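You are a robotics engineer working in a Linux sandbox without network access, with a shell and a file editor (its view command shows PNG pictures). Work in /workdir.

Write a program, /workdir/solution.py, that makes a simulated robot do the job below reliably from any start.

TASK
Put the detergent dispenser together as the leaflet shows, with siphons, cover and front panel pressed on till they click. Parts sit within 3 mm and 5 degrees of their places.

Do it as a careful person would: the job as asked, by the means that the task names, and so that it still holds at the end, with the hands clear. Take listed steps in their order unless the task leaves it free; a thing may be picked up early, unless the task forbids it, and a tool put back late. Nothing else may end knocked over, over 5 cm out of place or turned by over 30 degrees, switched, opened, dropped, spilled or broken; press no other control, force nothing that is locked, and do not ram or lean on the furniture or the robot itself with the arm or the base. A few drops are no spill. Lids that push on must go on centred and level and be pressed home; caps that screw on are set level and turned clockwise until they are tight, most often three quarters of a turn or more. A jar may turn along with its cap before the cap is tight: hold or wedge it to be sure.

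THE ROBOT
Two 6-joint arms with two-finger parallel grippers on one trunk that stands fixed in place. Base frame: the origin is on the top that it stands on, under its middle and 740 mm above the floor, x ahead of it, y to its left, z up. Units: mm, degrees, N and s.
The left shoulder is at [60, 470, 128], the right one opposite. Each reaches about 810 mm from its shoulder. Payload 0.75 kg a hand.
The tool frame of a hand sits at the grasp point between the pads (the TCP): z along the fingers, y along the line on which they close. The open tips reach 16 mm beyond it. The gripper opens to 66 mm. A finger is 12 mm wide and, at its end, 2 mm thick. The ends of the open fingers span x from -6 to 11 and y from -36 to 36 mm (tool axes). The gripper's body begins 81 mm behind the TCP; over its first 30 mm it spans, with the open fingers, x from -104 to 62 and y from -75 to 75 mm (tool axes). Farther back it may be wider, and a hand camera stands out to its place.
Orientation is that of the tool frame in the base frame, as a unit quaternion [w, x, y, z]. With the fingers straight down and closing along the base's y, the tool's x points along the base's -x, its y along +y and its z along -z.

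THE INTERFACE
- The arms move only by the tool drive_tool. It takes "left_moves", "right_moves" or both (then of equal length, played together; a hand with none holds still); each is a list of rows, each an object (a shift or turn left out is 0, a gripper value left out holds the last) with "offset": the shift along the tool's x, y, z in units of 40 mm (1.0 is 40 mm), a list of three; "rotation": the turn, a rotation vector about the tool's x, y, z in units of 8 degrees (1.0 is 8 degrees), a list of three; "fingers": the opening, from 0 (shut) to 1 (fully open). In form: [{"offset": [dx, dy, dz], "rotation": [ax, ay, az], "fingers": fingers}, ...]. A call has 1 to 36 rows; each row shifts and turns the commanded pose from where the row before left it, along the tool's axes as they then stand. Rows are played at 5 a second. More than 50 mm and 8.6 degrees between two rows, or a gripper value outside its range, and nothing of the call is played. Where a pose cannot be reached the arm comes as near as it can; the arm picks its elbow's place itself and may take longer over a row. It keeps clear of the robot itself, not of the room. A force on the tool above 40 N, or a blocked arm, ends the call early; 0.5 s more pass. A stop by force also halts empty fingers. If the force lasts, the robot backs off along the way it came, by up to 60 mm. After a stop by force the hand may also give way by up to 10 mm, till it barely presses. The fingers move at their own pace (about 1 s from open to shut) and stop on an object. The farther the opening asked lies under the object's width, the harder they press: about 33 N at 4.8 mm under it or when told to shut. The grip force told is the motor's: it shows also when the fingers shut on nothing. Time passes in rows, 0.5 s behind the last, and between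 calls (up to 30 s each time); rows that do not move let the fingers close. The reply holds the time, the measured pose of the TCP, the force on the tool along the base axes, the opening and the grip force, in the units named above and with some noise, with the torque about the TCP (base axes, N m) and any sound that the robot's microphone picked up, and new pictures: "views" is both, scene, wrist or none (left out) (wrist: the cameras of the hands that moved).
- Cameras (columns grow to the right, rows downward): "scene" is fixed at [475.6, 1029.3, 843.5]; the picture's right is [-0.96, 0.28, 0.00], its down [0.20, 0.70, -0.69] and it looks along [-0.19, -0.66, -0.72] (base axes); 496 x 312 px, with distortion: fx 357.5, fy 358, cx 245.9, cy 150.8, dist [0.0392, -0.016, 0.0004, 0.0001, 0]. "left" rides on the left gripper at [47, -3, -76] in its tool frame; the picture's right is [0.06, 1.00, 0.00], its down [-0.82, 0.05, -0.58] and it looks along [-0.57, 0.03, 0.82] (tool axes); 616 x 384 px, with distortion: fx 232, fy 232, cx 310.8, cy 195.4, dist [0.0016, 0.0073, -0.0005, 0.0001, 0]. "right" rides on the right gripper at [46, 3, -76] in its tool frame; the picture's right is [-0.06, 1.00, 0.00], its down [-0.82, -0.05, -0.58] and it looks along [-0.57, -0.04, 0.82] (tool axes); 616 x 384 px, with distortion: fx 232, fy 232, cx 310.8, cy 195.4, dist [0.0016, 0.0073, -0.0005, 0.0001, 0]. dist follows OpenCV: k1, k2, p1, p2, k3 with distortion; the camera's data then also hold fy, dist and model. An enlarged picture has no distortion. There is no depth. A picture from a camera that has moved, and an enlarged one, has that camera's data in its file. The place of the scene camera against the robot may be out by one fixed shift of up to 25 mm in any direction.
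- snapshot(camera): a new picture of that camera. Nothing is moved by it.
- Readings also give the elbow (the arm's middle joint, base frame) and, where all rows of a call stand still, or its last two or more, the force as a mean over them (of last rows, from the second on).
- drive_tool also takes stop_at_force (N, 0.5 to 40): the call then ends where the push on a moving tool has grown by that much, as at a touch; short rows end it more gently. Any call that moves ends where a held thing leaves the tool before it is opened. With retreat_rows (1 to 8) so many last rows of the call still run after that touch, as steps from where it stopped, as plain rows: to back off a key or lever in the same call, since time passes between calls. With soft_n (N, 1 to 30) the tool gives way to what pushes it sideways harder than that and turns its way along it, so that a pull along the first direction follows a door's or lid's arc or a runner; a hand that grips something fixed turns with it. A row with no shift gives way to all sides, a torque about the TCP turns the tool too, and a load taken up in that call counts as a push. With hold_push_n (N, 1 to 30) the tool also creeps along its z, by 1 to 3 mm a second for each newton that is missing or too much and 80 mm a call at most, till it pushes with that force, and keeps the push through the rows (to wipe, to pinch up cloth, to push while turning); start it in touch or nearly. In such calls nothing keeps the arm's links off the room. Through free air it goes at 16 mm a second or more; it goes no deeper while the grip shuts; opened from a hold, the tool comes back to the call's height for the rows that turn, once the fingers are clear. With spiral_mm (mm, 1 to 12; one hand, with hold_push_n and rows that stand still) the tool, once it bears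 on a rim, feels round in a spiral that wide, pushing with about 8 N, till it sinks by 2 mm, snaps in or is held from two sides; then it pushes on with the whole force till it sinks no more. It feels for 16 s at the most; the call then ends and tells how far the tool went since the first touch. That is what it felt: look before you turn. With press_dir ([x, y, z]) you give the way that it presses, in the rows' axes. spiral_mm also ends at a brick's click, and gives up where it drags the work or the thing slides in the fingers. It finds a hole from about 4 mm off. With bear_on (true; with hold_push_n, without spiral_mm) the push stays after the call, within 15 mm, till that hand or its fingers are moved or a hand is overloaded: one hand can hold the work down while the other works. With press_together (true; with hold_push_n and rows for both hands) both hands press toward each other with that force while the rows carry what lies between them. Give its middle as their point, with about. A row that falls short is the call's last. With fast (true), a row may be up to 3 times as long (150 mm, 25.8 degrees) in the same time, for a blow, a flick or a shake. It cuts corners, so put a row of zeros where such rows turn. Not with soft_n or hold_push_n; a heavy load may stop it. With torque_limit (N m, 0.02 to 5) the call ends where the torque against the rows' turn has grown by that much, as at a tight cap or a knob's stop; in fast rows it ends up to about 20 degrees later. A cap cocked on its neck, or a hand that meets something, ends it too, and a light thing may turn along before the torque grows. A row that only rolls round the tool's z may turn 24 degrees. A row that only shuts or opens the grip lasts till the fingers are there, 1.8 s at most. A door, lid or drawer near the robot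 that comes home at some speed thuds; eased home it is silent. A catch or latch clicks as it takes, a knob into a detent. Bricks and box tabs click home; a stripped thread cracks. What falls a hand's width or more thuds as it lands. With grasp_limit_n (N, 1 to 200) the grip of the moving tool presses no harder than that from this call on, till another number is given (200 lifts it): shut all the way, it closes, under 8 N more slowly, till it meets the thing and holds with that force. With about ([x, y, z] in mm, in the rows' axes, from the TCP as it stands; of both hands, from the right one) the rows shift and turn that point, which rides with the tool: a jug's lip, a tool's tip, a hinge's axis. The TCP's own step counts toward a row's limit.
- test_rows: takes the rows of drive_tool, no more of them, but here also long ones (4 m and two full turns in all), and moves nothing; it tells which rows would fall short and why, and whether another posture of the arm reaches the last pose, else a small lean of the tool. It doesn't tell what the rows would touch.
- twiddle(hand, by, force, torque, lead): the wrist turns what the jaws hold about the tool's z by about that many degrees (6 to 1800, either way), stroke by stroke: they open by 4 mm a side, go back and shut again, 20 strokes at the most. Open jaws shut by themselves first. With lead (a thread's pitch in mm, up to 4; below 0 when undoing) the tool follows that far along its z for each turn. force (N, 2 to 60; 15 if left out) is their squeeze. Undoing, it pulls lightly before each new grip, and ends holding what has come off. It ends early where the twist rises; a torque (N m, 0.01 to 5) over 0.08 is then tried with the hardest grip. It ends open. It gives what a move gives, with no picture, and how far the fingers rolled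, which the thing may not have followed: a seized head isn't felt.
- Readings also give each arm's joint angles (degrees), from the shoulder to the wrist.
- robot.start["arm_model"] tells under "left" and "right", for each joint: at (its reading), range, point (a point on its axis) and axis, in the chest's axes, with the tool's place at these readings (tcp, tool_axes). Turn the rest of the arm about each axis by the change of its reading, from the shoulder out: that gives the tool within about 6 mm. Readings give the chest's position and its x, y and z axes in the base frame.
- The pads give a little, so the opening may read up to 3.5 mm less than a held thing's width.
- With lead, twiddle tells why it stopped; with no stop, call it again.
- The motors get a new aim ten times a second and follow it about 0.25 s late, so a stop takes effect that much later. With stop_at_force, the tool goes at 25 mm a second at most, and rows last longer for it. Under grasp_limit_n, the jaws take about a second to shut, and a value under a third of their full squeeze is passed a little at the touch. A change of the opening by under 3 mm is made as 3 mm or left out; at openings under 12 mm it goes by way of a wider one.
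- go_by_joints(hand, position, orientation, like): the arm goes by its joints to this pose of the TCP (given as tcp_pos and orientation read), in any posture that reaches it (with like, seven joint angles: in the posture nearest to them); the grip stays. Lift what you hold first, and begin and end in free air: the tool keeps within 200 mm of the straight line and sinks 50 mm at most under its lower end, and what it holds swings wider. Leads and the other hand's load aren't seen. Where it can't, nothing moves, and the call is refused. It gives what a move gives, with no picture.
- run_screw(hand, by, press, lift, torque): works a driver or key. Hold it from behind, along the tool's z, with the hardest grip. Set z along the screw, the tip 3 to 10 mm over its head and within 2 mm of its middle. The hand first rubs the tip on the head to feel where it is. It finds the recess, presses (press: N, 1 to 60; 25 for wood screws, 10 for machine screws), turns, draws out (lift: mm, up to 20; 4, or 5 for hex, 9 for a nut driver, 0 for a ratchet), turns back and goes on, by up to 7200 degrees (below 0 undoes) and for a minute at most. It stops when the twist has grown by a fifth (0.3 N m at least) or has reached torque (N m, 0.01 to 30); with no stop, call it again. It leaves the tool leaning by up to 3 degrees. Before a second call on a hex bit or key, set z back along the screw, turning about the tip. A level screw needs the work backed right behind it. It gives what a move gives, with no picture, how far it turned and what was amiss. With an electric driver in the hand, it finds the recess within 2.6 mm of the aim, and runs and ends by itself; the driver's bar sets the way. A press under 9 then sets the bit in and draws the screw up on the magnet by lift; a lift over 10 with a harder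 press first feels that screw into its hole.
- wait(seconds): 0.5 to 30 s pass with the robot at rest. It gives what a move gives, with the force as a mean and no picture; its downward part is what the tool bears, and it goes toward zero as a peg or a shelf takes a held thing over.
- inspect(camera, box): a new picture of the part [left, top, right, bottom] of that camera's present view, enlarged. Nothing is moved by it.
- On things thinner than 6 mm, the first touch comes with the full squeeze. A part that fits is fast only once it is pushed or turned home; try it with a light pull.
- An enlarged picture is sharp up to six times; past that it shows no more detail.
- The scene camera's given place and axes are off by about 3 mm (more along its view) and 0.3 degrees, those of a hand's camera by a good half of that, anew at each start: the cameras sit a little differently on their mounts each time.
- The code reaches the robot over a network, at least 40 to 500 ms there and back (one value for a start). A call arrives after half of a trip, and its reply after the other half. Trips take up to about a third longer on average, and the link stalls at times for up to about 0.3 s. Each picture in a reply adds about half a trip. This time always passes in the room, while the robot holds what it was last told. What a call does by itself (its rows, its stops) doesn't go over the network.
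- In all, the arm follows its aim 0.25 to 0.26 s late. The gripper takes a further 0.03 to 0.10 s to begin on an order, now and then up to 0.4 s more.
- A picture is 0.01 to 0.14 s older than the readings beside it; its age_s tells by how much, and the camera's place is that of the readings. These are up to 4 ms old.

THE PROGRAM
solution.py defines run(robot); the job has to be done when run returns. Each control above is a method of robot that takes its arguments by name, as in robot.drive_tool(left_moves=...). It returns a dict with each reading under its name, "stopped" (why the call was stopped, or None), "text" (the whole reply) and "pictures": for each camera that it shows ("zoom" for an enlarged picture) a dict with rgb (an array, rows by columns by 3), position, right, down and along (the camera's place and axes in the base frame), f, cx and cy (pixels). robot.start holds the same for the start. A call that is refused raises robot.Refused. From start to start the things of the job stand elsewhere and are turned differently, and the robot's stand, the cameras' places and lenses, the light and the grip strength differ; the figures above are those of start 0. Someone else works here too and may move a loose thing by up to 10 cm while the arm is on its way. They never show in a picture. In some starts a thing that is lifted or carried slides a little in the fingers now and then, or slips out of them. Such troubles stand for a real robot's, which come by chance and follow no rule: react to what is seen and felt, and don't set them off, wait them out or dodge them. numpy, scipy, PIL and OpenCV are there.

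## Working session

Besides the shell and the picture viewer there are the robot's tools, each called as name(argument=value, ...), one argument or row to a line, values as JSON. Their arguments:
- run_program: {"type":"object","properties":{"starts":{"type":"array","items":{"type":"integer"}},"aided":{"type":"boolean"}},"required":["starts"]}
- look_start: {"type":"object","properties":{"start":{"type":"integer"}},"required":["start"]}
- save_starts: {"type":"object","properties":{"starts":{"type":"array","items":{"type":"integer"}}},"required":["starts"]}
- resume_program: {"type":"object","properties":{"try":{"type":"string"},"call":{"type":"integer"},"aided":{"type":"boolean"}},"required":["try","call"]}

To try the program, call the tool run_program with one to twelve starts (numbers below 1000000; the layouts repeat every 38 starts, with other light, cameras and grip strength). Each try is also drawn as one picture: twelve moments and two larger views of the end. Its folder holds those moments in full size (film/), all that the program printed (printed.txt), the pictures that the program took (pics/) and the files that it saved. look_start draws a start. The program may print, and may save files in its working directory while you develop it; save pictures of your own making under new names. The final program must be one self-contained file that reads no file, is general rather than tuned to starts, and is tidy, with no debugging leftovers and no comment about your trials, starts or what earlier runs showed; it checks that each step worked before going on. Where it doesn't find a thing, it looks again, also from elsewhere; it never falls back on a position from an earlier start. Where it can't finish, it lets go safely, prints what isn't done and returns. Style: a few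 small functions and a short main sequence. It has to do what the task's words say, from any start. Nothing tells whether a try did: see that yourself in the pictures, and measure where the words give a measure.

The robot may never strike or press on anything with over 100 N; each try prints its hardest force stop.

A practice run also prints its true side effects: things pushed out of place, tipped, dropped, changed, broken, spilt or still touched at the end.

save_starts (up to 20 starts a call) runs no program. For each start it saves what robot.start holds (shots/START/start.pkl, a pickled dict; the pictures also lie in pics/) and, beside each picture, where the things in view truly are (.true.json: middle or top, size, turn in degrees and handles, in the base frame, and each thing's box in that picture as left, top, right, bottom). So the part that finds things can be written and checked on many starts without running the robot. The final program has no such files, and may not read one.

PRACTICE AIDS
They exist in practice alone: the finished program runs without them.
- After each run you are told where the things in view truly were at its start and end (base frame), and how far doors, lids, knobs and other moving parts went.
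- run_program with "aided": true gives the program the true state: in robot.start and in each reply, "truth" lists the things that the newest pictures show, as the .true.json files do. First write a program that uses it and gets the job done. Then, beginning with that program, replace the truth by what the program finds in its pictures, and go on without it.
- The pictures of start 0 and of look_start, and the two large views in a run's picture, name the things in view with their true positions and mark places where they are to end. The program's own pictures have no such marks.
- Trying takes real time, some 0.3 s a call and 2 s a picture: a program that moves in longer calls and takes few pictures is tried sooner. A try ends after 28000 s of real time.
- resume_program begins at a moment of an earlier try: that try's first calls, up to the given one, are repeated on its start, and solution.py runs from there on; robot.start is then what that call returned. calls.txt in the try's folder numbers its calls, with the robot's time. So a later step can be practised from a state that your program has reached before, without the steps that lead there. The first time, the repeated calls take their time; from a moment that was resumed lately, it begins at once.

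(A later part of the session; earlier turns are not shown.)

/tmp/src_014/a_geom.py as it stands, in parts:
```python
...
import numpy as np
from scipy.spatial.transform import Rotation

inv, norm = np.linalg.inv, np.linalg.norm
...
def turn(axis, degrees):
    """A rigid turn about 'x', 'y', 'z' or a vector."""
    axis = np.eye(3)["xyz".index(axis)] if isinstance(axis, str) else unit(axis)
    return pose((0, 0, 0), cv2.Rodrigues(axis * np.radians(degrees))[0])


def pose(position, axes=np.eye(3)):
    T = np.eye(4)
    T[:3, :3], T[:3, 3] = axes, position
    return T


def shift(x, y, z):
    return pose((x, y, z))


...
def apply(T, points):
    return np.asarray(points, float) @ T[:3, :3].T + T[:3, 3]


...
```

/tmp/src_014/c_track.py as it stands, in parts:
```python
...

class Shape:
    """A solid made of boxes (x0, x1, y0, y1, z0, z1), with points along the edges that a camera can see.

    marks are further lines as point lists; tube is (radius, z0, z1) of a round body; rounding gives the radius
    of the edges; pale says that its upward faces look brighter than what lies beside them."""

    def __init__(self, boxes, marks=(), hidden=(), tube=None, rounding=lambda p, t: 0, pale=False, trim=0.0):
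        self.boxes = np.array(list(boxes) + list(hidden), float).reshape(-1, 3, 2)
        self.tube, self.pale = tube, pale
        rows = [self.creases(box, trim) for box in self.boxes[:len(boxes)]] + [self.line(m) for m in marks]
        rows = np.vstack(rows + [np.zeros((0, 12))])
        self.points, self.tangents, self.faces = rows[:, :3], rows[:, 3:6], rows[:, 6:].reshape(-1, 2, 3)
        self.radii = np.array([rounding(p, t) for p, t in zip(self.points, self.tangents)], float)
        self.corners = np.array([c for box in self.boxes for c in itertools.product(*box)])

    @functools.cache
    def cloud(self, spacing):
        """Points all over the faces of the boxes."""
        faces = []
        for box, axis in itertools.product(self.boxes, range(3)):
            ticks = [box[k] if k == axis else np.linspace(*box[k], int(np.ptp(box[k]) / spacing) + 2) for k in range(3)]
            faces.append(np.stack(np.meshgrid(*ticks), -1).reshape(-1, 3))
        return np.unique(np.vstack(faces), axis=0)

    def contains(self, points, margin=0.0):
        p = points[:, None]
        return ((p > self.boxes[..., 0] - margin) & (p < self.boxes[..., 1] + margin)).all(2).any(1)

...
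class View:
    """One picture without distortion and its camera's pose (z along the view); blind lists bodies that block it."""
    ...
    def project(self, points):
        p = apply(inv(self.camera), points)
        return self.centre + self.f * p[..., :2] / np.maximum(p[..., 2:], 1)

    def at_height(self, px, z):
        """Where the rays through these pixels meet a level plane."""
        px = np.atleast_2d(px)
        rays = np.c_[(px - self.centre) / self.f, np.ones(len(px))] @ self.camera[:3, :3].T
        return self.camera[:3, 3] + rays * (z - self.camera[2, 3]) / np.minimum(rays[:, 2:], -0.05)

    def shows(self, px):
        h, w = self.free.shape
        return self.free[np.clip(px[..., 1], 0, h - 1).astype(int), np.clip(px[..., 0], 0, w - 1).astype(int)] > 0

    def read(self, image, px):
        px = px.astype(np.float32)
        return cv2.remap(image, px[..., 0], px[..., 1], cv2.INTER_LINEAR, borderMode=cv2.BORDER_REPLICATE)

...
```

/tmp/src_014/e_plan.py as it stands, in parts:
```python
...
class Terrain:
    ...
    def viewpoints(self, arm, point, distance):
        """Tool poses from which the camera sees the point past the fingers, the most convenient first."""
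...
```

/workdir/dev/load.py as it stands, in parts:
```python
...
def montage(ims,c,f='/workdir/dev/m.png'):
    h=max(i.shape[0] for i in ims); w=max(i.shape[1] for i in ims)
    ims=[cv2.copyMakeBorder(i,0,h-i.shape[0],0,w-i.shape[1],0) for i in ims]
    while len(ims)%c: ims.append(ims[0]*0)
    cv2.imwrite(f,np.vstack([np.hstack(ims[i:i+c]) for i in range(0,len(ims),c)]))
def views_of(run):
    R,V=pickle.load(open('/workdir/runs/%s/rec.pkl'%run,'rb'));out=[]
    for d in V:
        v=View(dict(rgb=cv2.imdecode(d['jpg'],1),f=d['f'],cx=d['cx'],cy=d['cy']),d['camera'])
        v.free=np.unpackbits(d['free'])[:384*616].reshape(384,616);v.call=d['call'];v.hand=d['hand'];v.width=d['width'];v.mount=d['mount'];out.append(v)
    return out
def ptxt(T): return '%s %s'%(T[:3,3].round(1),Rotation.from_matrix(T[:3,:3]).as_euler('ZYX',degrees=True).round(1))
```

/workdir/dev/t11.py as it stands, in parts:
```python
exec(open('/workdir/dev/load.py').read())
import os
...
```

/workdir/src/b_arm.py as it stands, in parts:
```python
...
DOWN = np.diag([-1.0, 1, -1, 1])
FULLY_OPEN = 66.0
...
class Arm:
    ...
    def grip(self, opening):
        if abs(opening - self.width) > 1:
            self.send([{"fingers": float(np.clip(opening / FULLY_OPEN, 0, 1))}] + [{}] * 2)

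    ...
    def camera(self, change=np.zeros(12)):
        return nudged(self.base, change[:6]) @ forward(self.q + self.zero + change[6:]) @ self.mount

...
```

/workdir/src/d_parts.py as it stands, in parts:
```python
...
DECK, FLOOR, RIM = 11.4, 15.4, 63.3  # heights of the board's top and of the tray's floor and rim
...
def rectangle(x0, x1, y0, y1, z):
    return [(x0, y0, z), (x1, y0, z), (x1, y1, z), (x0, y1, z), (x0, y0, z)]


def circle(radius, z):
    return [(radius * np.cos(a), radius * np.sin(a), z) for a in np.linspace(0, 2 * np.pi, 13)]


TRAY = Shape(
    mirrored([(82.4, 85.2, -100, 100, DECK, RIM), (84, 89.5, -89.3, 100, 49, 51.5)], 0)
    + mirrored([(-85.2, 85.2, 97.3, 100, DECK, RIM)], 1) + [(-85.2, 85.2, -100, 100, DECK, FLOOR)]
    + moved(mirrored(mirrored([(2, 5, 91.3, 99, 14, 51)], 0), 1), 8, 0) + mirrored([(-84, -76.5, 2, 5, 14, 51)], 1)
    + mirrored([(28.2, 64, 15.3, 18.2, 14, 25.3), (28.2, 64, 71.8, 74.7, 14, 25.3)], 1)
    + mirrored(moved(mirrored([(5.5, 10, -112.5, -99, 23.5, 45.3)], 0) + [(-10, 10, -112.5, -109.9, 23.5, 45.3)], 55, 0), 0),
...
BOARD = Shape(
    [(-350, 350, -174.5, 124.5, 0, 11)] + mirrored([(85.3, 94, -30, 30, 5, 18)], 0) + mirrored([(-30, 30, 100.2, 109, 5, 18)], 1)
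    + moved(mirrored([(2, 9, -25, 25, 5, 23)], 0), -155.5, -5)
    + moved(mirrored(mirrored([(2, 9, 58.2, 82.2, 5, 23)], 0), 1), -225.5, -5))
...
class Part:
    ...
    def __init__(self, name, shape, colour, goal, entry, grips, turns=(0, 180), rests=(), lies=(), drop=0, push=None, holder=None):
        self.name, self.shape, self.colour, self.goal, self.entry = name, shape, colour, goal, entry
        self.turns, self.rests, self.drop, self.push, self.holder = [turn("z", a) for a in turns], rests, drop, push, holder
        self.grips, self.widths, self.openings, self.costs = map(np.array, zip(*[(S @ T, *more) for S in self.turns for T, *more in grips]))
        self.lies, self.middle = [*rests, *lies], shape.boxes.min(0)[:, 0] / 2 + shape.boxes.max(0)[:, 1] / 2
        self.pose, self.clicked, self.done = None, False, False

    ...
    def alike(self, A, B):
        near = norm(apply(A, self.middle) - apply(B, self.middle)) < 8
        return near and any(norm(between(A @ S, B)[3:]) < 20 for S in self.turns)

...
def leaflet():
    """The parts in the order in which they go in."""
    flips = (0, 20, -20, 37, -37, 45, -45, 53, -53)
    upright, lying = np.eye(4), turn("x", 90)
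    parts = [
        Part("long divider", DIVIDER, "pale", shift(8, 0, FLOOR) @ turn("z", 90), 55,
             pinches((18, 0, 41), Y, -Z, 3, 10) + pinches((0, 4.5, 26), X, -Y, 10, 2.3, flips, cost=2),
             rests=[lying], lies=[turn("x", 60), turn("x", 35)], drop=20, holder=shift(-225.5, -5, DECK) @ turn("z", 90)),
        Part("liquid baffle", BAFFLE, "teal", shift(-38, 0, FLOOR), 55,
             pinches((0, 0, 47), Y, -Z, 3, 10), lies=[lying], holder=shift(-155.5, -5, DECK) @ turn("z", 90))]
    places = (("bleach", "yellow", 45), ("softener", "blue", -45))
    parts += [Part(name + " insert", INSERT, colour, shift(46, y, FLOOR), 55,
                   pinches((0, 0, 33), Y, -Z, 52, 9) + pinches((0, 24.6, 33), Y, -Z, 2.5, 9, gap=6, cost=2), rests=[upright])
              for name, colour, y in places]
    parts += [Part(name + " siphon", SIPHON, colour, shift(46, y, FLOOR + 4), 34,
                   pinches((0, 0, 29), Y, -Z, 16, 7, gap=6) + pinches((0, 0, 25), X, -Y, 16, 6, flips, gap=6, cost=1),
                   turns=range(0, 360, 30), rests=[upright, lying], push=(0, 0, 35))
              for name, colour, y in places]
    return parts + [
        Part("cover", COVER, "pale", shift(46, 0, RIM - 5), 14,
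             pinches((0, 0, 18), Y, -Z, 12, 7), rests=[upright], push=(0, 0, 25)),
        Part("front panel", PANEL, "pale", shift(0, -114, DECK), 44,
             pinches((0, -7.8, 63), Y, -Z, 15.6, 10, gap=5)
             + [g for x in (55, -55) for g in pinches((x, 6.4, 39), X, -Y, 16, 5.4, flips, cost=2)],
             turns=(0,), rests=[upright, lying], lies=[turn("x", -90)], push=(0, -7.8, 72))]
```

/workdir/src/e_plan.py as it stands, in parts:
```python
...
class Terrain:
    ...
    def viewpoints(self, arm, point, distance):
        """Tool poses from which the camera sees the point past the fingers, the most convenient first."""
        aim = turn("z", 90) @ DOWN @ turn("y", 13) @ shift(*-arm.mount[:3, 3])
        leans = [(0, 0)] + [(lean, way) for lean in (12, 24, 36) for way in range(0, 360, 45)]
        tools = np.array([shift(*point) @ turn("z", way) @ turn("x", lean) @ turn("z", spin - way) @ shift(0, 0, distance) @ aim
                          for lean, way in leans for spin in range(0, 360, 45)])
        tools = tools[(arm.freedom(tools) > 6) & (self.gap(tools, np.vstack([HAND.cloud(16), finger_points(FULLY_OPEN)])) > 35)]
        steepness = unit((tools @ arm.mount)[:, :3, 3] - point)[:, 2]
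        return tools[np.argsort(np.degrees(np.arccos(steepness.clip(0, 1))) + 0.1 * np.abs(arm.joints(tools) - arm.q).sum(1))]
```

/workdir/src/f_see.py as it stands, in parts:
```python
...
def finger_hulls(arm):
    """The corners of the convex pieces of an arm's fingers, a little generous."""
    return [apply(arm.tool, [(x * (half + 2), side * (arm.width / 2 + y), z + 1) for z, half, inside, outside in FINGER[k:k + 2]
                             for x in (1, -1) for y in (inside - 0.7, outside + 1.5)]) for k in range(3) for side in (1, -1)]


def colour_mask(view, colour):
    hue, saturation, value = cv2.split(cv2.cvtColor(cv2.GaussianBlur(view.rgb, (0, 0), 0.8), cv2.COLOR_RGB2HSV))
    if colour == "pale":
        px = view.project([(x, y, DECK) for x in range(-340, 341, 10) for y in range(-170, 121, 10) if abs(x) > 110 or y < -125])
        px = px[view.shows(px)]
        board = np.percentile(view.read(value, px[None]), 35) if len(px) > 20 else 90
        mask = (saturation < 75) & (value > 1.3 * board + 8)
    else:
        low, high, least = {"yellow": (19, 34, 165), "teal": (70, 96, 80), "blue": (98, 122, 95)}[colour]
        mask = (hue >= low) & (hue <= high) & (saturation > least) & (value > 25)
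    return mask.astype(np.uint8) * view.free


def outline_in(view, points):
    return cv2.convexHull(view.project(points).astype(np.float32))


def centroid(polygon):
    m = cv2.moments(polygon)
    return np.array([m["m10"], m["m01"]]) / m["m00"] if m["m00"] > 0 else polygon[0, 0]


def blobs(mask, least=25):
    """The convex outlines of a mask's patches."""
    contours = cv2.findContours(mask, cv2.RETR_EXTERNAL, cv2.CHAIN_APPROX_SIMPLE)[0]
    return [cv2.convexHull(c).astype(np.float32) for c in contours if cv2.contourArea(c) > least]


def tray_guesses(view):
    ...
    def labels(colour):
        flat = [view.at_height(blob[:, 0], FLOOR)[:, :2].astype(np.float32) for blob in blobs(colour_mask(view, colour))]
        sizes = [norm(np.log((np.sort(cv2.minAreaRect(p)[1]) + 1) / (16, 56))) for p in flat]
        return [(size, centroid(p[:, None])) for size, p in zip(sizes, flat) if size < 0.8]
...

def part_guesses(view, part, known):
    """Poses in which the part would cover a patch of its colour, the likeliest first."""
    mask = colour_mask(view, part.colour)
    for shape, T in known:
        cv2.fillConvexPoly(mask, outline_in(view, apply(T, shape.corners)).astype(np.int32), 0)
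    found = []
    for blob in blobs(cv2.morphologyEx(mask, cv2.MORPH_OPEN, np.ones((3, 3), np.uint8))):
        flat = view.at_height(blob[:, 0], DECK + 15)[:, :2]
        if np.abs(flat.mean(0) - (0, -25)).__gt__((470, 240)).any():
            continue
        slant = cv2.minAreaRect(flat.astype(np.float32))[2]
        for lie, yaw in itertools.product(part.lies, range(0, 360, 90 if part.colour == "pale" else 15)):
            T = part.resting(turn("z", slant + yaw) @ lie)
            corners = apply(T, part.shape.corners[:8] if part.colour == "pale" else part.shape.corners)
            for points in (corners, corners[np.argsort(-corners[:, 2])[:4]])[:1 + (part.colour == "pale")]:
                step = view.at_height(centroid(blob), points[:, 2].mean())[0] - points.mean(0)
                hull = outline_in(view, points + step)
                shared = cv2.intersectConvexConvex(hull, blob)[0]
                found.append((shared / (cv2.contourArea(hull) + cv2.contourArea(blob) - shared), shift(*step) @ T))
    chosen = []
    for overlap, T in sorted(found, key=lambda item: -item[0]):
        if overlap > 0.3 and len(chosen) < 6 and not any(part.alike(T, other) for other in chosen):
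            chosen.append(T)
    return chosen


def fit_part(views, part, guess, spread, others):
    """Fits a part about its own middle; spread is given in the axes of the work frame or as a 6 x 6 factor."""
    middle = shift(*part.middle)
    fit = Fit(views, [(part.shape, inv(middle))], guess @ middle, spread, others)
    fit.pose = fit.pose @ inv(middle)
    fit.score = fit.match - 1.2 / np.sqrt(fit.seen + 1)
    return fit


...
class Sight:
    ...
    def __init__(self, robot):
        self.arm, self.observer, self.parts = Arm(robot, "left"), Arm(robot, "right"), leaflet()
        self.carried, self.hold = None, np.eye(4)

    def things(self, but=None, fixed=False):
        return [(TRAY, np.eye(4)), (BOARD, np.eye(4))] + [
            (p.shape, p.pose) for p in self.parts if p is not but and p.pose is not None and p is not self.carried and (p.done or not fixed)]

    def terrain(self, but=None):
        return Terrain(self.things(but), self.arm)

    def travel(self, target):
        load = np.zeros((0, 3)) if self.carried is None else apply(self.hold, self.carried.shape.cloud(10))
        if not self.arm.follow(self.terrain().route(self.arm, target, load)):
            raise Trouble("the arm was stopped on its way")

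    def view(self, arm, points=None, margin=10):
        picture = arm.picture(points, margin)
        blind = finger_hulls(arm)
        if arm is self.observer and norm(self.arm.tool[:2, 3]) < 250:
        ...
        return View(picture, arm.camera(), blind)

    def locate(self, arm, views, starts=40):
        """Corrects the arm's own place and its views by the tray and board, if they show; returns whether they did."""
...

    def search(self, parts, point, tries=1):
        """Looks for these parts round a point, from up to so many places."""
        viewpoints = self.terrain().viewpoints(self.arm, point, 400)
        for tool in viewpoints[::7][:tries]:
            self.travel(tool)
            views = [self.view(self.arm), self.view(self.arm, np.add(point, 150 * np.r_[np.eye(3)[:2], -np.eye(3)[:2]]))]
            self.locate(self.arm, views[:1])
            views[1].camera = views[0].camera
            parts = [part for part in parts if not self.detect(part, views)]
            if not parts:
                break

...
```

```bash
cd /workdir && python3 - <<'E'
s=open('src/f_see.py').read()
a=s.index('def colour_mask');b=s.index('def outline_in')
s=s[:a]+'''def colour_mask(view, colour, balance=True):
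    """The pixels of a colour; the board serves as a grey card."""
    rgb, grey = cv2.GaussianBlur(view.rgb, (0, 0), 0.8), np.full(3, 90.0)
    px = view.project([(x, y, DECK) for x in range(-340, 341, 8) for y in range(-170, 121, 8) if abs(x) > 110 or y < -125])
    if balance and view.shows(px).sum() > 60:
        grey = np.percentile(view.read(rgb, px[view.shows(px)][None])[0], 35, axis=0) + 1
    hue, saturation, value = cv2.split(cv2.cvtColor(np.clip(rgb * (grey.mean() / grey), 0, 255).astype(np.uint8), cv2.COLOR_RGB2HSV))
    if colour == "pale":
        mask = (saturation < 45) & (value > 1.3 * grey.mean() + 8)
    else:
        low, high, least = {"yellow": (16, 34, 160), "teal": (70, 96, 80), "blue": (98, 122, 95)}[colour]
        mask = (hue >= low) & (hue <= high) & (saturation > least) & (value > 25)
    return mask.astype(np.uint8) * view.free


'''+s[b:]
s=s.replace("blobs(colour_mask(view, colour))]","blobs(colour_mask(view, colour, balance=False))]")
a=s.index('def part_guesses');b=s.index('def fit_part')
s=s[:a]+'''def patches(view, colour, known):
    """Outlines of the patches of a colour on and round the board, apart from the tray and these placed parts."""
    mask = colour_mask(view, colour)
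    labels = [rectangle(16, 76, y - 10, y + 10, FLOOR) for y in (-45, 45)]
    for points in [apply(T, shape.corners) for shape, T in known] + ([TRAY.corners] if colour == "pale" else labels):
        cv2.fillConvexPoly(mask, outline_in(view, points).astype(np.int32), 0)
    mask = cv2.morphologyEx(mask, cv2.MORPH_OPEN, np.ones((3, 3), np.uint8))
    table = [(x, y, DECK) for x in (-520, 520) for y in (-300, 150)]
    return [blob for blob in blobs(mask) if cv2.pointPolygonTest(outline_in(view, table), centroid(blob).tolist(), False) > 0]


def part_guesses(view, blob, part, count=5):
    """Poses in which the part would have about this outline, the likeliest first."""
    rng, angles = np.random.default_rng(0), np.radians(np.arange(0, 360, 10))
    ways, basis = np.array([np.cos(angles), np.sin(angles)]), np.c_[np.cos(angles), np.sin(angles)]
    tilts = Rotation.from_rotvec(rng.normal(size=(9000, 3)) * (1, 1, 0) * rng.choice((0, 4, 25), (9000, 1)), degrees=True)
    lies = np.array(part.lies)[rng.integers(len(part.lies), size=9000), :3, :3]
    axes = (Rotation.from_euler("z", rng.uniform(0, 360, 9000), degrees=True) * tilts).as_matrix() @ lies
    corners = (part.shape.hull - part.middle) @ axes.transpose(0, 2, 1)
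    lifts = rng.choice((0, 0, 0, 5, 12, 25, 45), 9000)
    places = view.at_height(np.tile(centroid(blob), (9000, 1)), (DECK + lifts - corners[..., 2].min(1))[:, None])
    outline = (blob[:, 0] @ ways).max(0)
    for _ in range(2):
        gaps = outline - (view.project(places[:, None] + corners) @ ways).max(1)
        steps = gaps @ basis / 18
        places = view.at_height(view.project(places) + steps, places[:, 2:])
    misfit = (gaps - steps @ basis.T).std(1) + np.abs(gaps.mean(1))
    misfit = misfit * norm(places - view.camera[:3, 3], axis=1) / view.f + tilts.magnitude() * 2 + lifts / 25
    chosen = []
    for k in np.argsort(misfit)[:300]:
        T = pose(places[k], axes[k]) @ shift(*-part.middle)
        if misfit[k] < 2 + 0.045 * np.ptp(part.shape.corners) and len(chosen) < count and not any(part.alike(T, other) for other in chosen):
            chosen.append(T)
    return chosen


'''+s[b:]
a=s.index('    def search(self')
s=s[:a]+'''    def candidates(self, part, guesses, views):
        """Fits a part from each guess, in an enlarged picture that shows it whole; the pictures gather in views."""
        for T in guesses:
            corners = apply(T, part.shape.corners)
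            near = [view for view in views[1:] if view.frames(corners) and np.ptp(view.project(corners), axis=0).max() > 130]
            if views[0].shows(views[0].project(apply(T, part.shape.cloud(10)))).mean() < 0.75:
                continue
            if not near:
                views.append(self.view(self.arm, corners, 14))
            fit = fit_part((near or views)[-1:], part, T, np.array([6, 6, 5, 6, 6, 4.0]), self.things(but=part))
            if fit.score > 0.33 and apply(fit.pose, part.shape.corners)[:, 2].min() > -8:
                yield fit, part

    def scan(self, parts, area, worth):
        """Looks at as much of an area as it can from one place, and returns fits of these parts there.

        worth tells for each point of the area how much a look at it counts; it is lowered where it was seen."""
        arm = self.arm
        arm.grip(FULLY_OPEN)
        tools, here = self.terrain().viewpoints(arm, area.mean(0), 400), View(arm.lens, arm.camera(), finger_hulls(arm))
        seen = np.array([here.shows(here.project(apply(arm.tool @ inv(T), area))) for T in tools])
        best = np.argmax(seen @ worth / worth.sum() - np.linspace(0, 0.2, len(tools)) - [tuple(T[:3, 3]) in self.tried for T in tools])
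        worth *= np.where(seen[best], 0.3, 1)
        self.tried.add(tuple(tools[best][:3, 3]))
        self.travel(tools[best])
        self.locate(arm, [self.view(arm)])
        views, fits = [self.view(arm, area, 25)], []
        for part in parts:
            guesses = [T for T in (part.holder, part.goal if part.moved else None) if T is not None]
            guesses += [T for blob in patches(views[0], part.colour, self.things()[2:]) for T in part_guesses(views[0], blob, part)]
            fits += self.candidates(part, guesses, views)
        return fits

    def search(self, *points):
        """Looks for the parts whose place is unknown: round these points first, then all over."""
        grid = np.array([(x, y, DECK) for x in range(-135, 136, 15) for y in range(-165, 166, 15)], float)
        halves = [(grid + (x, -20, 0), np.ones(len(grid))) for x in (235, -235)]
        near = [[(0.7 * grid + (x, y, 0.3 * DECK), np.ones(len(grid)))] for x, y, _ in points]
        for areas in near * 2 + [halves, [(grid, np.ones(len(grid)))]] * 3:
            missing = [part for part in self.parts if part.pose is None]
            if not missing:
                return
            for fit, part in sorted((f for area in areas for f in self.scan(missing, *area)), key=lambda f: -f[0].score):
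                inside = apply(fit.pose, part.middle)[None]
                if part.pose is None and not any(p.shape.contains(apply(inv(p.pose), inside), 5)[0] for p in self.parts
                                                 if p.pose is not None and p.colour == part.colour):
                    part.pose = fit.pose
'''
s=s.replace("self.carried, self.hold = None, np.eye(4)","self.carried, self.hold, self.tried = None, np.eye(4), set()")
open('src/f_see.py','w').write(s)

s=open('src/c_track.py').read()
s=s.replace('''        self.corners = np.array([c for box in self.boxes for c in itertools.product(*box)])
''','''        self.corners = np.array([c for box in self.boxes for c in itertools.product(*box)])
        ends = self.corners if tube is None else np.vstack([circle(tube[0], z) for z in tube[1:]])
        self.hull = ends[ConvexHull(ends).vertices]
''')
s=s.replace('''    def read(self, image, px):''','''    def frames(self, points):
        px = self.project(points)
        return np.all((px > 0) & (px < self.free.shape[::-1]))

    def read(self, image, px):''')
s=s.replace('''class Shape:''','''def circle(radius, z):
    return [(radius * np.cos(a), radius * np.sin(a), z) for a in np.linspace(0, 2 * np.pi, 13)]


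class Shape:''')
open('src/c_track.py','w').write(s)
s=open('src/d_parts.py').read()
s=s.replace('''def circle(radius, z):
    return [(radius * np.cos(a), radius * np.sin(a), z) for a in np.linspace(0, 2 * np.pi, 13)]


''','')
s=s.replace("self.pose, self.clicked, self.done = None, False, False","self.pose, self.moved, self.clicked, self.done = None, False, False, False")
s=s.replace("rests=[lying], lies=[turn(\"x\", 60), turn(\"x\", 35)]","rests=[lying], lies=[turn(\"x\", 60), turn(\"x\", 35), upright]")
s=s.replace("lies=[lying], holder=shift(-155.5","lies=[lying, upright], holder=shift(-155.5")
open('src/d_parts.py','w').write(s)
s=open('src/a_geom.py').read()
s=s.replace("from scipy.spatial.transform","from scipy.spatial import ConvexHull\nfrom scipy.spatial.transform")
open('src/a_geom.py','w').write(s)
s=open('src/e_plan.py').read()
s=s.replace('''        aim = turn("z", 90) @ DOWN @ turn("y", 13) @ shift(*-arm.mount[:3, 3])
''','''        aims = [turn("z", 90) @ DOWN @ turn("y", off) @ shift(*-arm.mount[:3, 3]) for off in (13, 24)]
''').replace("for lean, way in leans for spin in range(0, 360, 45)])","for lean, way in leans for spin in range(0, 360, 45) for aim in aims])")
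open('src/e_plan.py','w').write(s)
E
cat > dev/t12.py <<'E'
exec(open('/workdir/dev/load.py').read())
ims=[]
for run in sys.argv[1:]:
  for v in views_of(run):
    if v.hand!='left' or not 7<v.call<15 or v.f<240: continue
    parts=leaflet();things=[(TRAY,np.eye(4)),(BOARD,np.eye(4))];t=time.time();im=v.rgb[...,::-1].copy()
    for p in parts:
        bl=patches(v,p.colour,[]);res=[]
        for b in bl:
            cv2.polylines(im,[b.astype(np.int32)],True,(0,255,0),1)
            for T in part_guesses(v,b,p):
                f=fit_part([v],p,T,np.array([6,6,5,6,6,4.]),things);res.append((f.score,f.pose,T))
        res.sort(key=lambda r:-r[0])
        if res: print(run,v.call,p.name,len(bl),len(res),' | '.join('%.2f %s'%(r[0],ptxt(r[1])) for r in res[:2]))
    print(time.time()-t);ims.append(im)
montage(ims,2)
E
python3 dev/t12.py 012_start28 012_start1 012_start27 012_start33 | sed 's/  */ /g'
```

```text
Traceback (most recent call last):
  File "/workdir/dev/t12.py", line 8, in <module>
    bl=patches(v,p.colour,[]);res=[]
  File "<string>", line 714, in patches
  File "<string>", line 683, in colour_mask
ValueError: operands could not be broadcast together with shapes (385,616) (384,616) 
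```

View /workdir/dev/m.png

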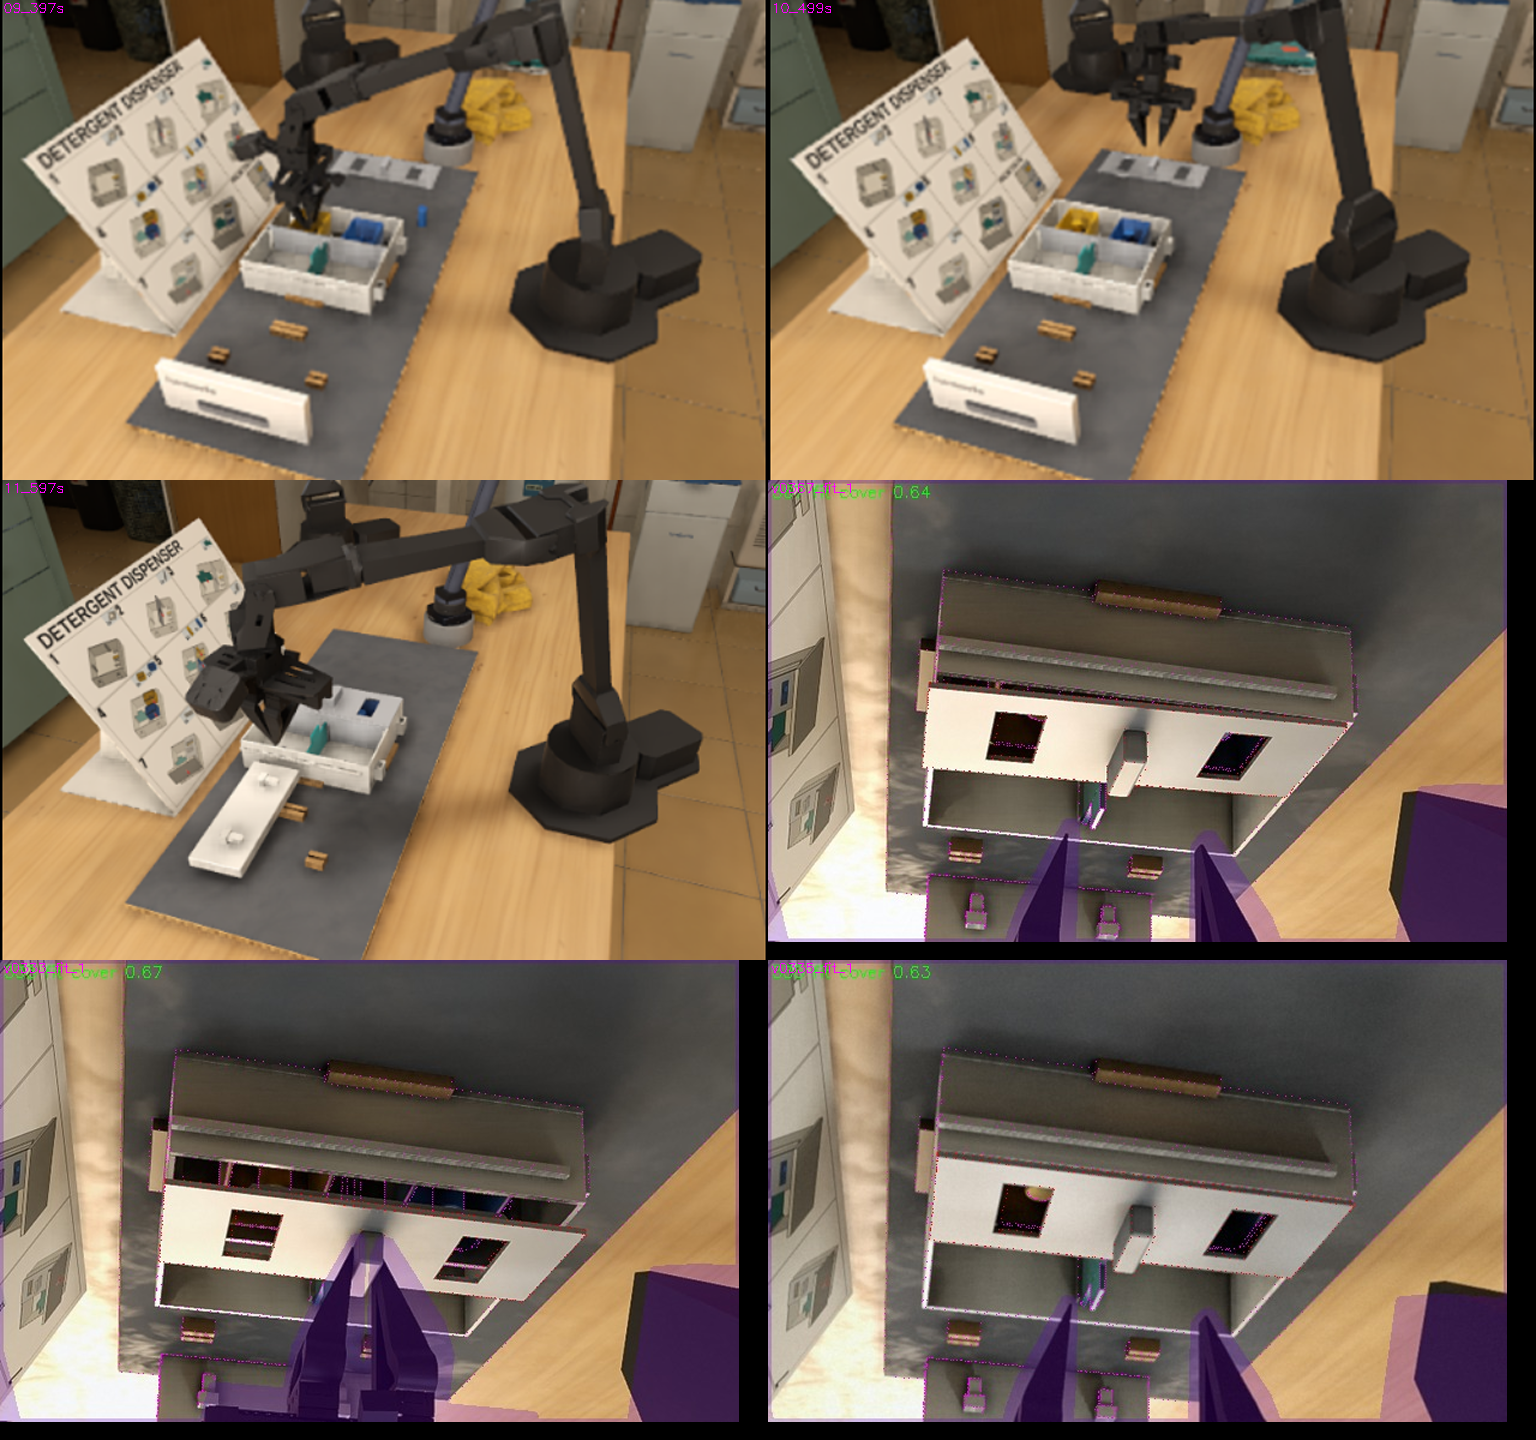

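```bash
cd /workdir; ls -la src dev; wc -l src/*.py; cat src/a_geom.py src/b_arm.py
```

```text
dev:
total 2808
drwxr-xr-x 3 agent agent    4096 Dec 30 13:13 .
drwxr-xr-x 8 agent agent    4096 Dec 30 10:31 ..
drwxr-xr-x 2 agent agent    4096 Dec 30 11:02 __pycache__
-rw-r--r-- 1 agent agent     358 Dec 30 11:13 build.py
-rw-r--r-- 1 agent agent   10973 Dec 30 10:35 bundle.pkl
-rw-r--r-- 1 agent agent    4302 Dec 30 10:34 bundle.py
-rw-r--r-- 1 agent agent   20505 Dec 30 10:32 cams.pkl
-rw-r--r-- 1 agent agent     895 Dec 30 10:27 crop.py
-rw-r--r-- 1 agent agent     754 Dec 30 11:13 e1.py
-rw-r--r-- 1 agent agent     999 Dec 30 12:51 e2.py
-rw-r--r-- 1 agent agent    1124 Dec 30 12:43 e3.py
-rw-r--r-- 1 agent agent    4891 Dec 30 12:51 hooks.py
-rw-r--r-- 1 agent agent    1255 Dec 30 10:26 kin.py
-rw-r--r-- 1 agent agent    1706 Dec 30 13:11 load.py
-rw-r--r-- 1 agent agent 2655119 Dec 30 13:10 m.png
-rw-r--r-- 1 agent agent    4712 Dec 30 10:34 mdl.py
-rw-r--r-- 1 agent agent     605 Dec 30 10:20 mg.py
-rw-r--r-- 1 agent agent     253 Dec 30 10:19 mont.py
-rw-r--r-- 1 agent agent     136 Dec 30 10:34 over.py
-rw-r--r-- 1 agent agent    1161 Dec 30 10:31 t1.py
-rw-r--r-- 1 agent agent    1013 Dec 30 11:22 t10.py
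-rw-r--r-- 1 agent agent    1051 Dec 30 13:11 t11.py
-rw-r--r-- 1 agent agent     764 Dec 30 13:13 t12.py
-rw-r--r-- 1 agent agent     913 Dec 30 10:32 t2.py
-rw-r--r-- 1 agent agent     706 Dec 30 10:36 t3.py
-rw-r--r-- 1 agent agent     771 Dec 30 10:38 t4.py
-rw-r--r-- 1 agent agent     878 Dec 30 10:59 t5.py
-rw-r--r-- 1 agent agent     662 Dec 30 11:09 t6.py
-rw-r--r-- 1 agent agent    1213 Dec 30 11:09 t7.py
-rw-r--r-- 1 agent agent     368 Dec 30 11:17 t8.py
-rw-r--r-- 1 agent agent     663 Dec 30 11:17 t9.py
-rw-r--r-- 1 agent agent     780 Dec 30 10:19 tab.py
-rw-r--r-- 1 agent agent   33581 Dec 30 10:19 tab.txt
-rw-r--r-- 1 agent agent    1213 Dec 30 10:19 tab2.py
-rw-r--r-- 1 agent agent    3299 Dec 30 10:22 x0.py
-rw-r--r-- 1 agent agent    1338 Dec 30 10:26 x1.py

src:
total 76
drwxr-xr-x 2 agent agent  4096 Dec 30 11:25 .
drwxr-xr-x 8 agent agent  4096 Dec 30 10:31 ..
-rw-r--r-- 1 agent agent  1306 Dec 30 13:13 a_geom.py
-rw-r--r-- 1 agent agent  8401 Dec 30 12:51 b_arm.py
-rw-r--r-- 1 agent agent 12542 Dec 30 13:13 c_track.py
-rw-r--r-- 1 agent agent  7009 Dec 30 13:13 d_parts.py
-rw-r--r-- 1 agent agent  7415 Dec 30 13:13 e_plan.py
-rw-r--r-- 1 agent agent 12232 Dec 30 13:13 f_see.py
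-rw-r--r-- 1 agent agent  5005 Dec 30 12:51 g_do.py
   49 src/a_geom.py
  163 src/b_arm.py
  217 src/c_track.py
  115 src/d_parts.py
  116 src/e_plan.py
  214 src/f_see.py
  101 src/g_do.py
  975 total
import functools
import itertools

import cv2
import numpy as np
from scipy.spatial import ConvexHull
from scipy.spatial.transform import Rotation

inv, norm = np.linalg.inv, np.linalg.norm


# ---------------------------------------------------------------- geometry (mm, degrees)

def turn(axis, degrees):
    """A rigid turn about 'x', 'y', 'z' or a vector."""
    axis = np.eye(3)["xyz".index(axis)] if isinstance(axis, str) else unit(axis)
    return pose((0, 0, 0), cv2.Rodrigues(axis * np.radians(degrees))[0])


def pose(position, axes=np.eye(3)):
    T = np.eye(4)
    T[:3, :3], T[:3, 3] = axes, position
    return T


def shift(x, y, z):
    return pose((x, y, z))


def unit(v):
    return np.asarray(v, float) / norm(v, axis=-1, keepdims=True)


def apply(T, points):
    return np.asarray(points, float) @ T[:3, :3].T + T[:3, 3]


def nudged(T, step):
    """T shifted by step[:3] and turned about its own origin by the rotation vector step[3:]."""
    return pose(T[:3, 3] + step[:3], Rotation.from_rotvec(step[3:], degrees=True).as_matrix() @ T[:3, :3])


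def between(A, B):
    """The step that nudges A onto B."""
    return np.r_[B[:3, 3] - A[:3, 3], Rotation.from_matrix(B[:3, :3] @ A[:3, :3].T).as_rotvec(degrees=True)]


def heading(v):
    return np.degrees(np.arctan2(v[1], v[0]))


# ---------------------------------------------------------------- the arms

UPPER_ARM, FOREARM, WRIST, BEND = 305.9, 300.0, 199.8, 11.31
SHOULDERS = {"left": np.array([60.0, 470, 128]), "right": np.array([60.0, -470, 128])}
LOWEST, HIGHEST = np.array([-172, -101, 16, -150, 8, -173]), np.array([172, 67, 174, 150, 124, 173])
PLAY = np.array([0.3, 0.45, 0.35, 0.1, 0.12, 0.28])  # half of each joint's friction band
FINEST = np.array([0.05, 0.06, 0.07, 0.1, 0.1, 0.14])  # joint errors that are not worth a move
DOWN = np.diag([-1.0, 1, -1, 1])
FULLY_OPEN = 66.0
STRONGEST = 33.0  # the push (N) at which pressing ends


class Trouble(Exception):
    """A step cannot be done as planned."""


def forward(q):
    """The tool's pose about the shoulder at these joint angles."""
    waist = turn("z", q[0])
    upper, fore = waist @ turn("y", q[1] + BEND), waist @ turn("y", q[1] + q[2])
    tool = fore @ turn("z", q[3]) @ turn("y", q[4]) @ turn("z", q[5])
    return pose(UPPER_ARM * upper[:3, 2] + FOREARM * fore[:3, 2] + WRIST * tool[:3, 2], tool[:3, :3])


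def inverse(T):
    """Joint angles for one or many tool poses about the shoulder; nan where it is too far."""
    x, y, z = np.moveaxis(T[..., :3, 3] - WRIST * T[..., :3, 2], -1, 0)
    far, waist, lean = np.sqrt(x * x + y * y + z * z), np.arctan2(y, x), np.arctan2(np.hypot(x, y), z)
    with np.errstate(invalid="ignore"):
        upper = lean - np.arccos((UPPER_ARM ** 2 + far ** 2 - FOREARM ** 2) / (2 * UPPER_ARM * far))
        fore = lean + np.arccos((FOREARM ** 2 + far ** 2 - UPPER_ARM ** 2) / (2 * FOREARM * far))
    c, s, cf, sf = (f(a)[..., None] for a in (waist, fore) for f in (np.cos, np.sin))
    ahead, side, up = c * T[..., 0, :3] + s * T[..., 1, :3], c * T[..., 1, :3] - s * T[..., 0, :3], T[..., 2, :3]
    across, along = cf * ahead - sf * up, sf * ahead + cf * up
    wrist = (np.arctan2(side[..., 2], across[..., 2]), np.arccos(np.clip(along[..., 2], -1, 1)),
             np.arctan2(along[..., 1], -along[..., 0]))
    return np.degrees(np.stack([waist, upper, fore - upper, *wrist], -1)) + [0, -BEND, BEND, 0, 0, 0]


def camera_pose(picture):
    u, _, v = np.linalg.svd(np.c_[picture["right"], picture["down"], picture["along"]])
    return pose(picture["position"], u @ v)


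class Arm:
    """One arm. It learns from pictures where its shoulder stands (base) and how far its joints misread (zero)."""

    def __init__(self, robot, hand):
        self.robot, self.hand, self.lens = robot, hand, robot.start["pictures"][hand]
        self.base, self.zero, self.clicks = pose(SHOULDERS[hand]), np.zeros(6), 0
        self.doubt = np.diag(np.array([12, 12, 2, 0.2, 0.2, 2, 0.5, 1, 1, 3, 3, 3]) ** 2)
        self.note(robot.start)
        self.aim, self.mount = self.q, inv(self.tool) @ camera_pose(self.lens)

    @property
    def tool(self):
        return self.base @ forward(self.q + self.zero)

    def joints(self, tools):
        return inverse(inv(self.base) @ tools) - self.zero

    def freedom(self, tools):
        """Degrees between these poses and the nearest joint limit; negative where they are out of reach."""
        q = self.joints(tools)
        return np.nan_to_num(np.minimum(q - LOWEST, HIGHEST - q).min(-1), nan=-99)

    def note(self, reply):
        w, x, y, z = reply[self.hand + "_orientation"]
        self.q = inverse(pose(reply[self.hand + "_tcp_pos"] - SHOULDERS[self.hand], Rotation.from_quat([x, y, z, w]).as_matrix()))
        self.width = reply[self.hand + "_gripper_width"]
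        self.force = self.base[:3, :3] @ reply.get(self.hand + "_mean force", reply[self.hand + "_ft_force"])
        self.clicks += "snap" in reply["text"] or "click" in reply["text"]

    def send(self, rows):
        """Plays rows; false if they were stopped."""
        for k in range(0, len(rows), 36):
            reply = self.robot.drive_tool(**{self.hand + "_moves": rows[k:k + 36]})
            self.note(reply)
            if reply["stopped"]:
                self.aim = self.q
                return False
        return True

    def grip(self, opening):
        if abs(opening - self.width) > 1:
            self.send([{"fingers": float(np.clip(opening / FULLY_OPEN, 0, 1))}] + [{}] * 2)

    def follow(self, path, gain=0.5):
        """Goes through these joint angles; false if it was stopped. It learns that share of its miss.

        A joint that has to turn is aimed past its mark by its friction, the others are left slack."""
        start, here, aims = self.q, self.q, [self.aim]
        for q in path:
            if not np.all((q > LOWEST - 3) & (q < HIGHEST + 1.5)):
                raise Trouble("a pose is out of reach")
            turning = np.abs(q - here) > FINEST
            aim, here = np.where(turning, q + PLAY * np.sign(q - here), here), np.where(turning, q, here)
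            aims += list(np.linspace(aims[-1], aim, int(np.abs(aim - aims[-1]) @ [1, 1, 1, 0.8, 0.8, 0.6] / 3.6) + 2)[1:])
        steps = [between(np.eye(4), inv(forward(a)) @ forward(b)) for a, b in zip(aims, aims[1:])]
        done = self.send([{"offset": list(s[:3] / 40), "rotation": list(s[3:] / 8)} for s in steps] + [{}] * 2)
        if done:
            self.aim = aims[-1] + gain * turning * np.clip(self.q - here, -0.6, 0.6)
        self.doubt[6:, 6:] += np.eye(6) * 0.3 ** 2 * min(1, norm(self.q - start) / 40)
        return done

    def settle(self, target, within):
        """Corrects the pose in free air until it is as near to the target as asked."""
        for _ in range(8):
            if norm(between(self.tool, target) * (1, 1, 0.4, 1.2, 1.2, 1.6)) < within or not self.follow([self.joints(target)], 0.3):
                break

    def glide(self, target, way, force=12.0, pace=4.0):
        """Goes in short steps along the line that leads this way to the target, until a click or until
        something resists with that force. Returns the distance that is left."""
        clicks, lag = self.clicks, 0.0
        left = asked = (target - self.tool)[:3, 3] @ way
        while (asked > 0 or lag > 1.5) and lag < 30 and self.clicks == clicks:
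            asked -= min(pace, asked) if lag < 1.5 else 1.5
            if not self.follow([self.joints(shift(*way * -asked) @ target)], 0):
                break
            left = (target - self.tool)[:3, 3] @ way
            lag, push = left - asked, -self.force @ way
            if push > STRONGEST or (push > force and lag > 1.8):
                break
            if push < 7 and left > 1:
                self.aim = self.aim + 0.25 * np.clip(self.q - self.joints(shift(*way * -asked) @ target), -0.5, 0.5)
            elif left < 1:
                break
        if lag > 1.5:
            self.follow([self.q])
        return (target - self.tool)[:3, 3] @ way

    def camera(self, change=np.zeros(12)):
        return nudged(self.base, change[:6]) @ forward(self.q + self.zero + change[6:]) @ self.mount

    def sway(self):
        """How the camera moves with each of the twelve learnt numbers."""
        return np.array([between(self.camera(), self.camera(e)) for e in 0.01 * np.eye(12)]).T * 100

    def learn(self, camera, covariance):
        """Takes in that the camera was found at this pose."""
        for _ in range(3):
            H = self.sway()
            expected = H @ self.doubt @ H.T
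            gain = self.doubt @ H.T @ inv(expected)
            change = gain @ between(self.camera(), camera)
            self.base, self.zero = nudged(self.base, change[:6]), self.zero + change[6:]
        self.doubt = self.doubt - gain @ (expected - covariance) @ gain.T + np.diag([0.2, 0.2, 0, 0, 0, 0] + [0.03] * 6) ** 2

    def picture(self, points=None, margin=10):
        """A picture of the whole view, or enlarged round these points."""
        size = np.array(self.lens["rgb"].shape[1::-1], float)
        low, high = np.zeros(2), size
        if points is not None:
            p = apply(inv(self.camera()), points)
            px = self.lens["f"] * p[:, :2] / np.maximum(p[:, 2:], 10) + [self.lens["cx"], self.lens["cy"]]
            low, high = np.clip(px.min(0) - margin, 0, size), np.clip(px.max(0) + margin, 0, size)
        span = size * np.clip(((high - low) / size).max(), 0.17, 1)
        corner = np.clip((low + high - span) / 2, 0, size - span)
        box = [int(v) for v in np.r_[corner, corner + span]]
        return self.robot.inspect(camera=self.hand, box=box)["pictures"]["zoom"]
```

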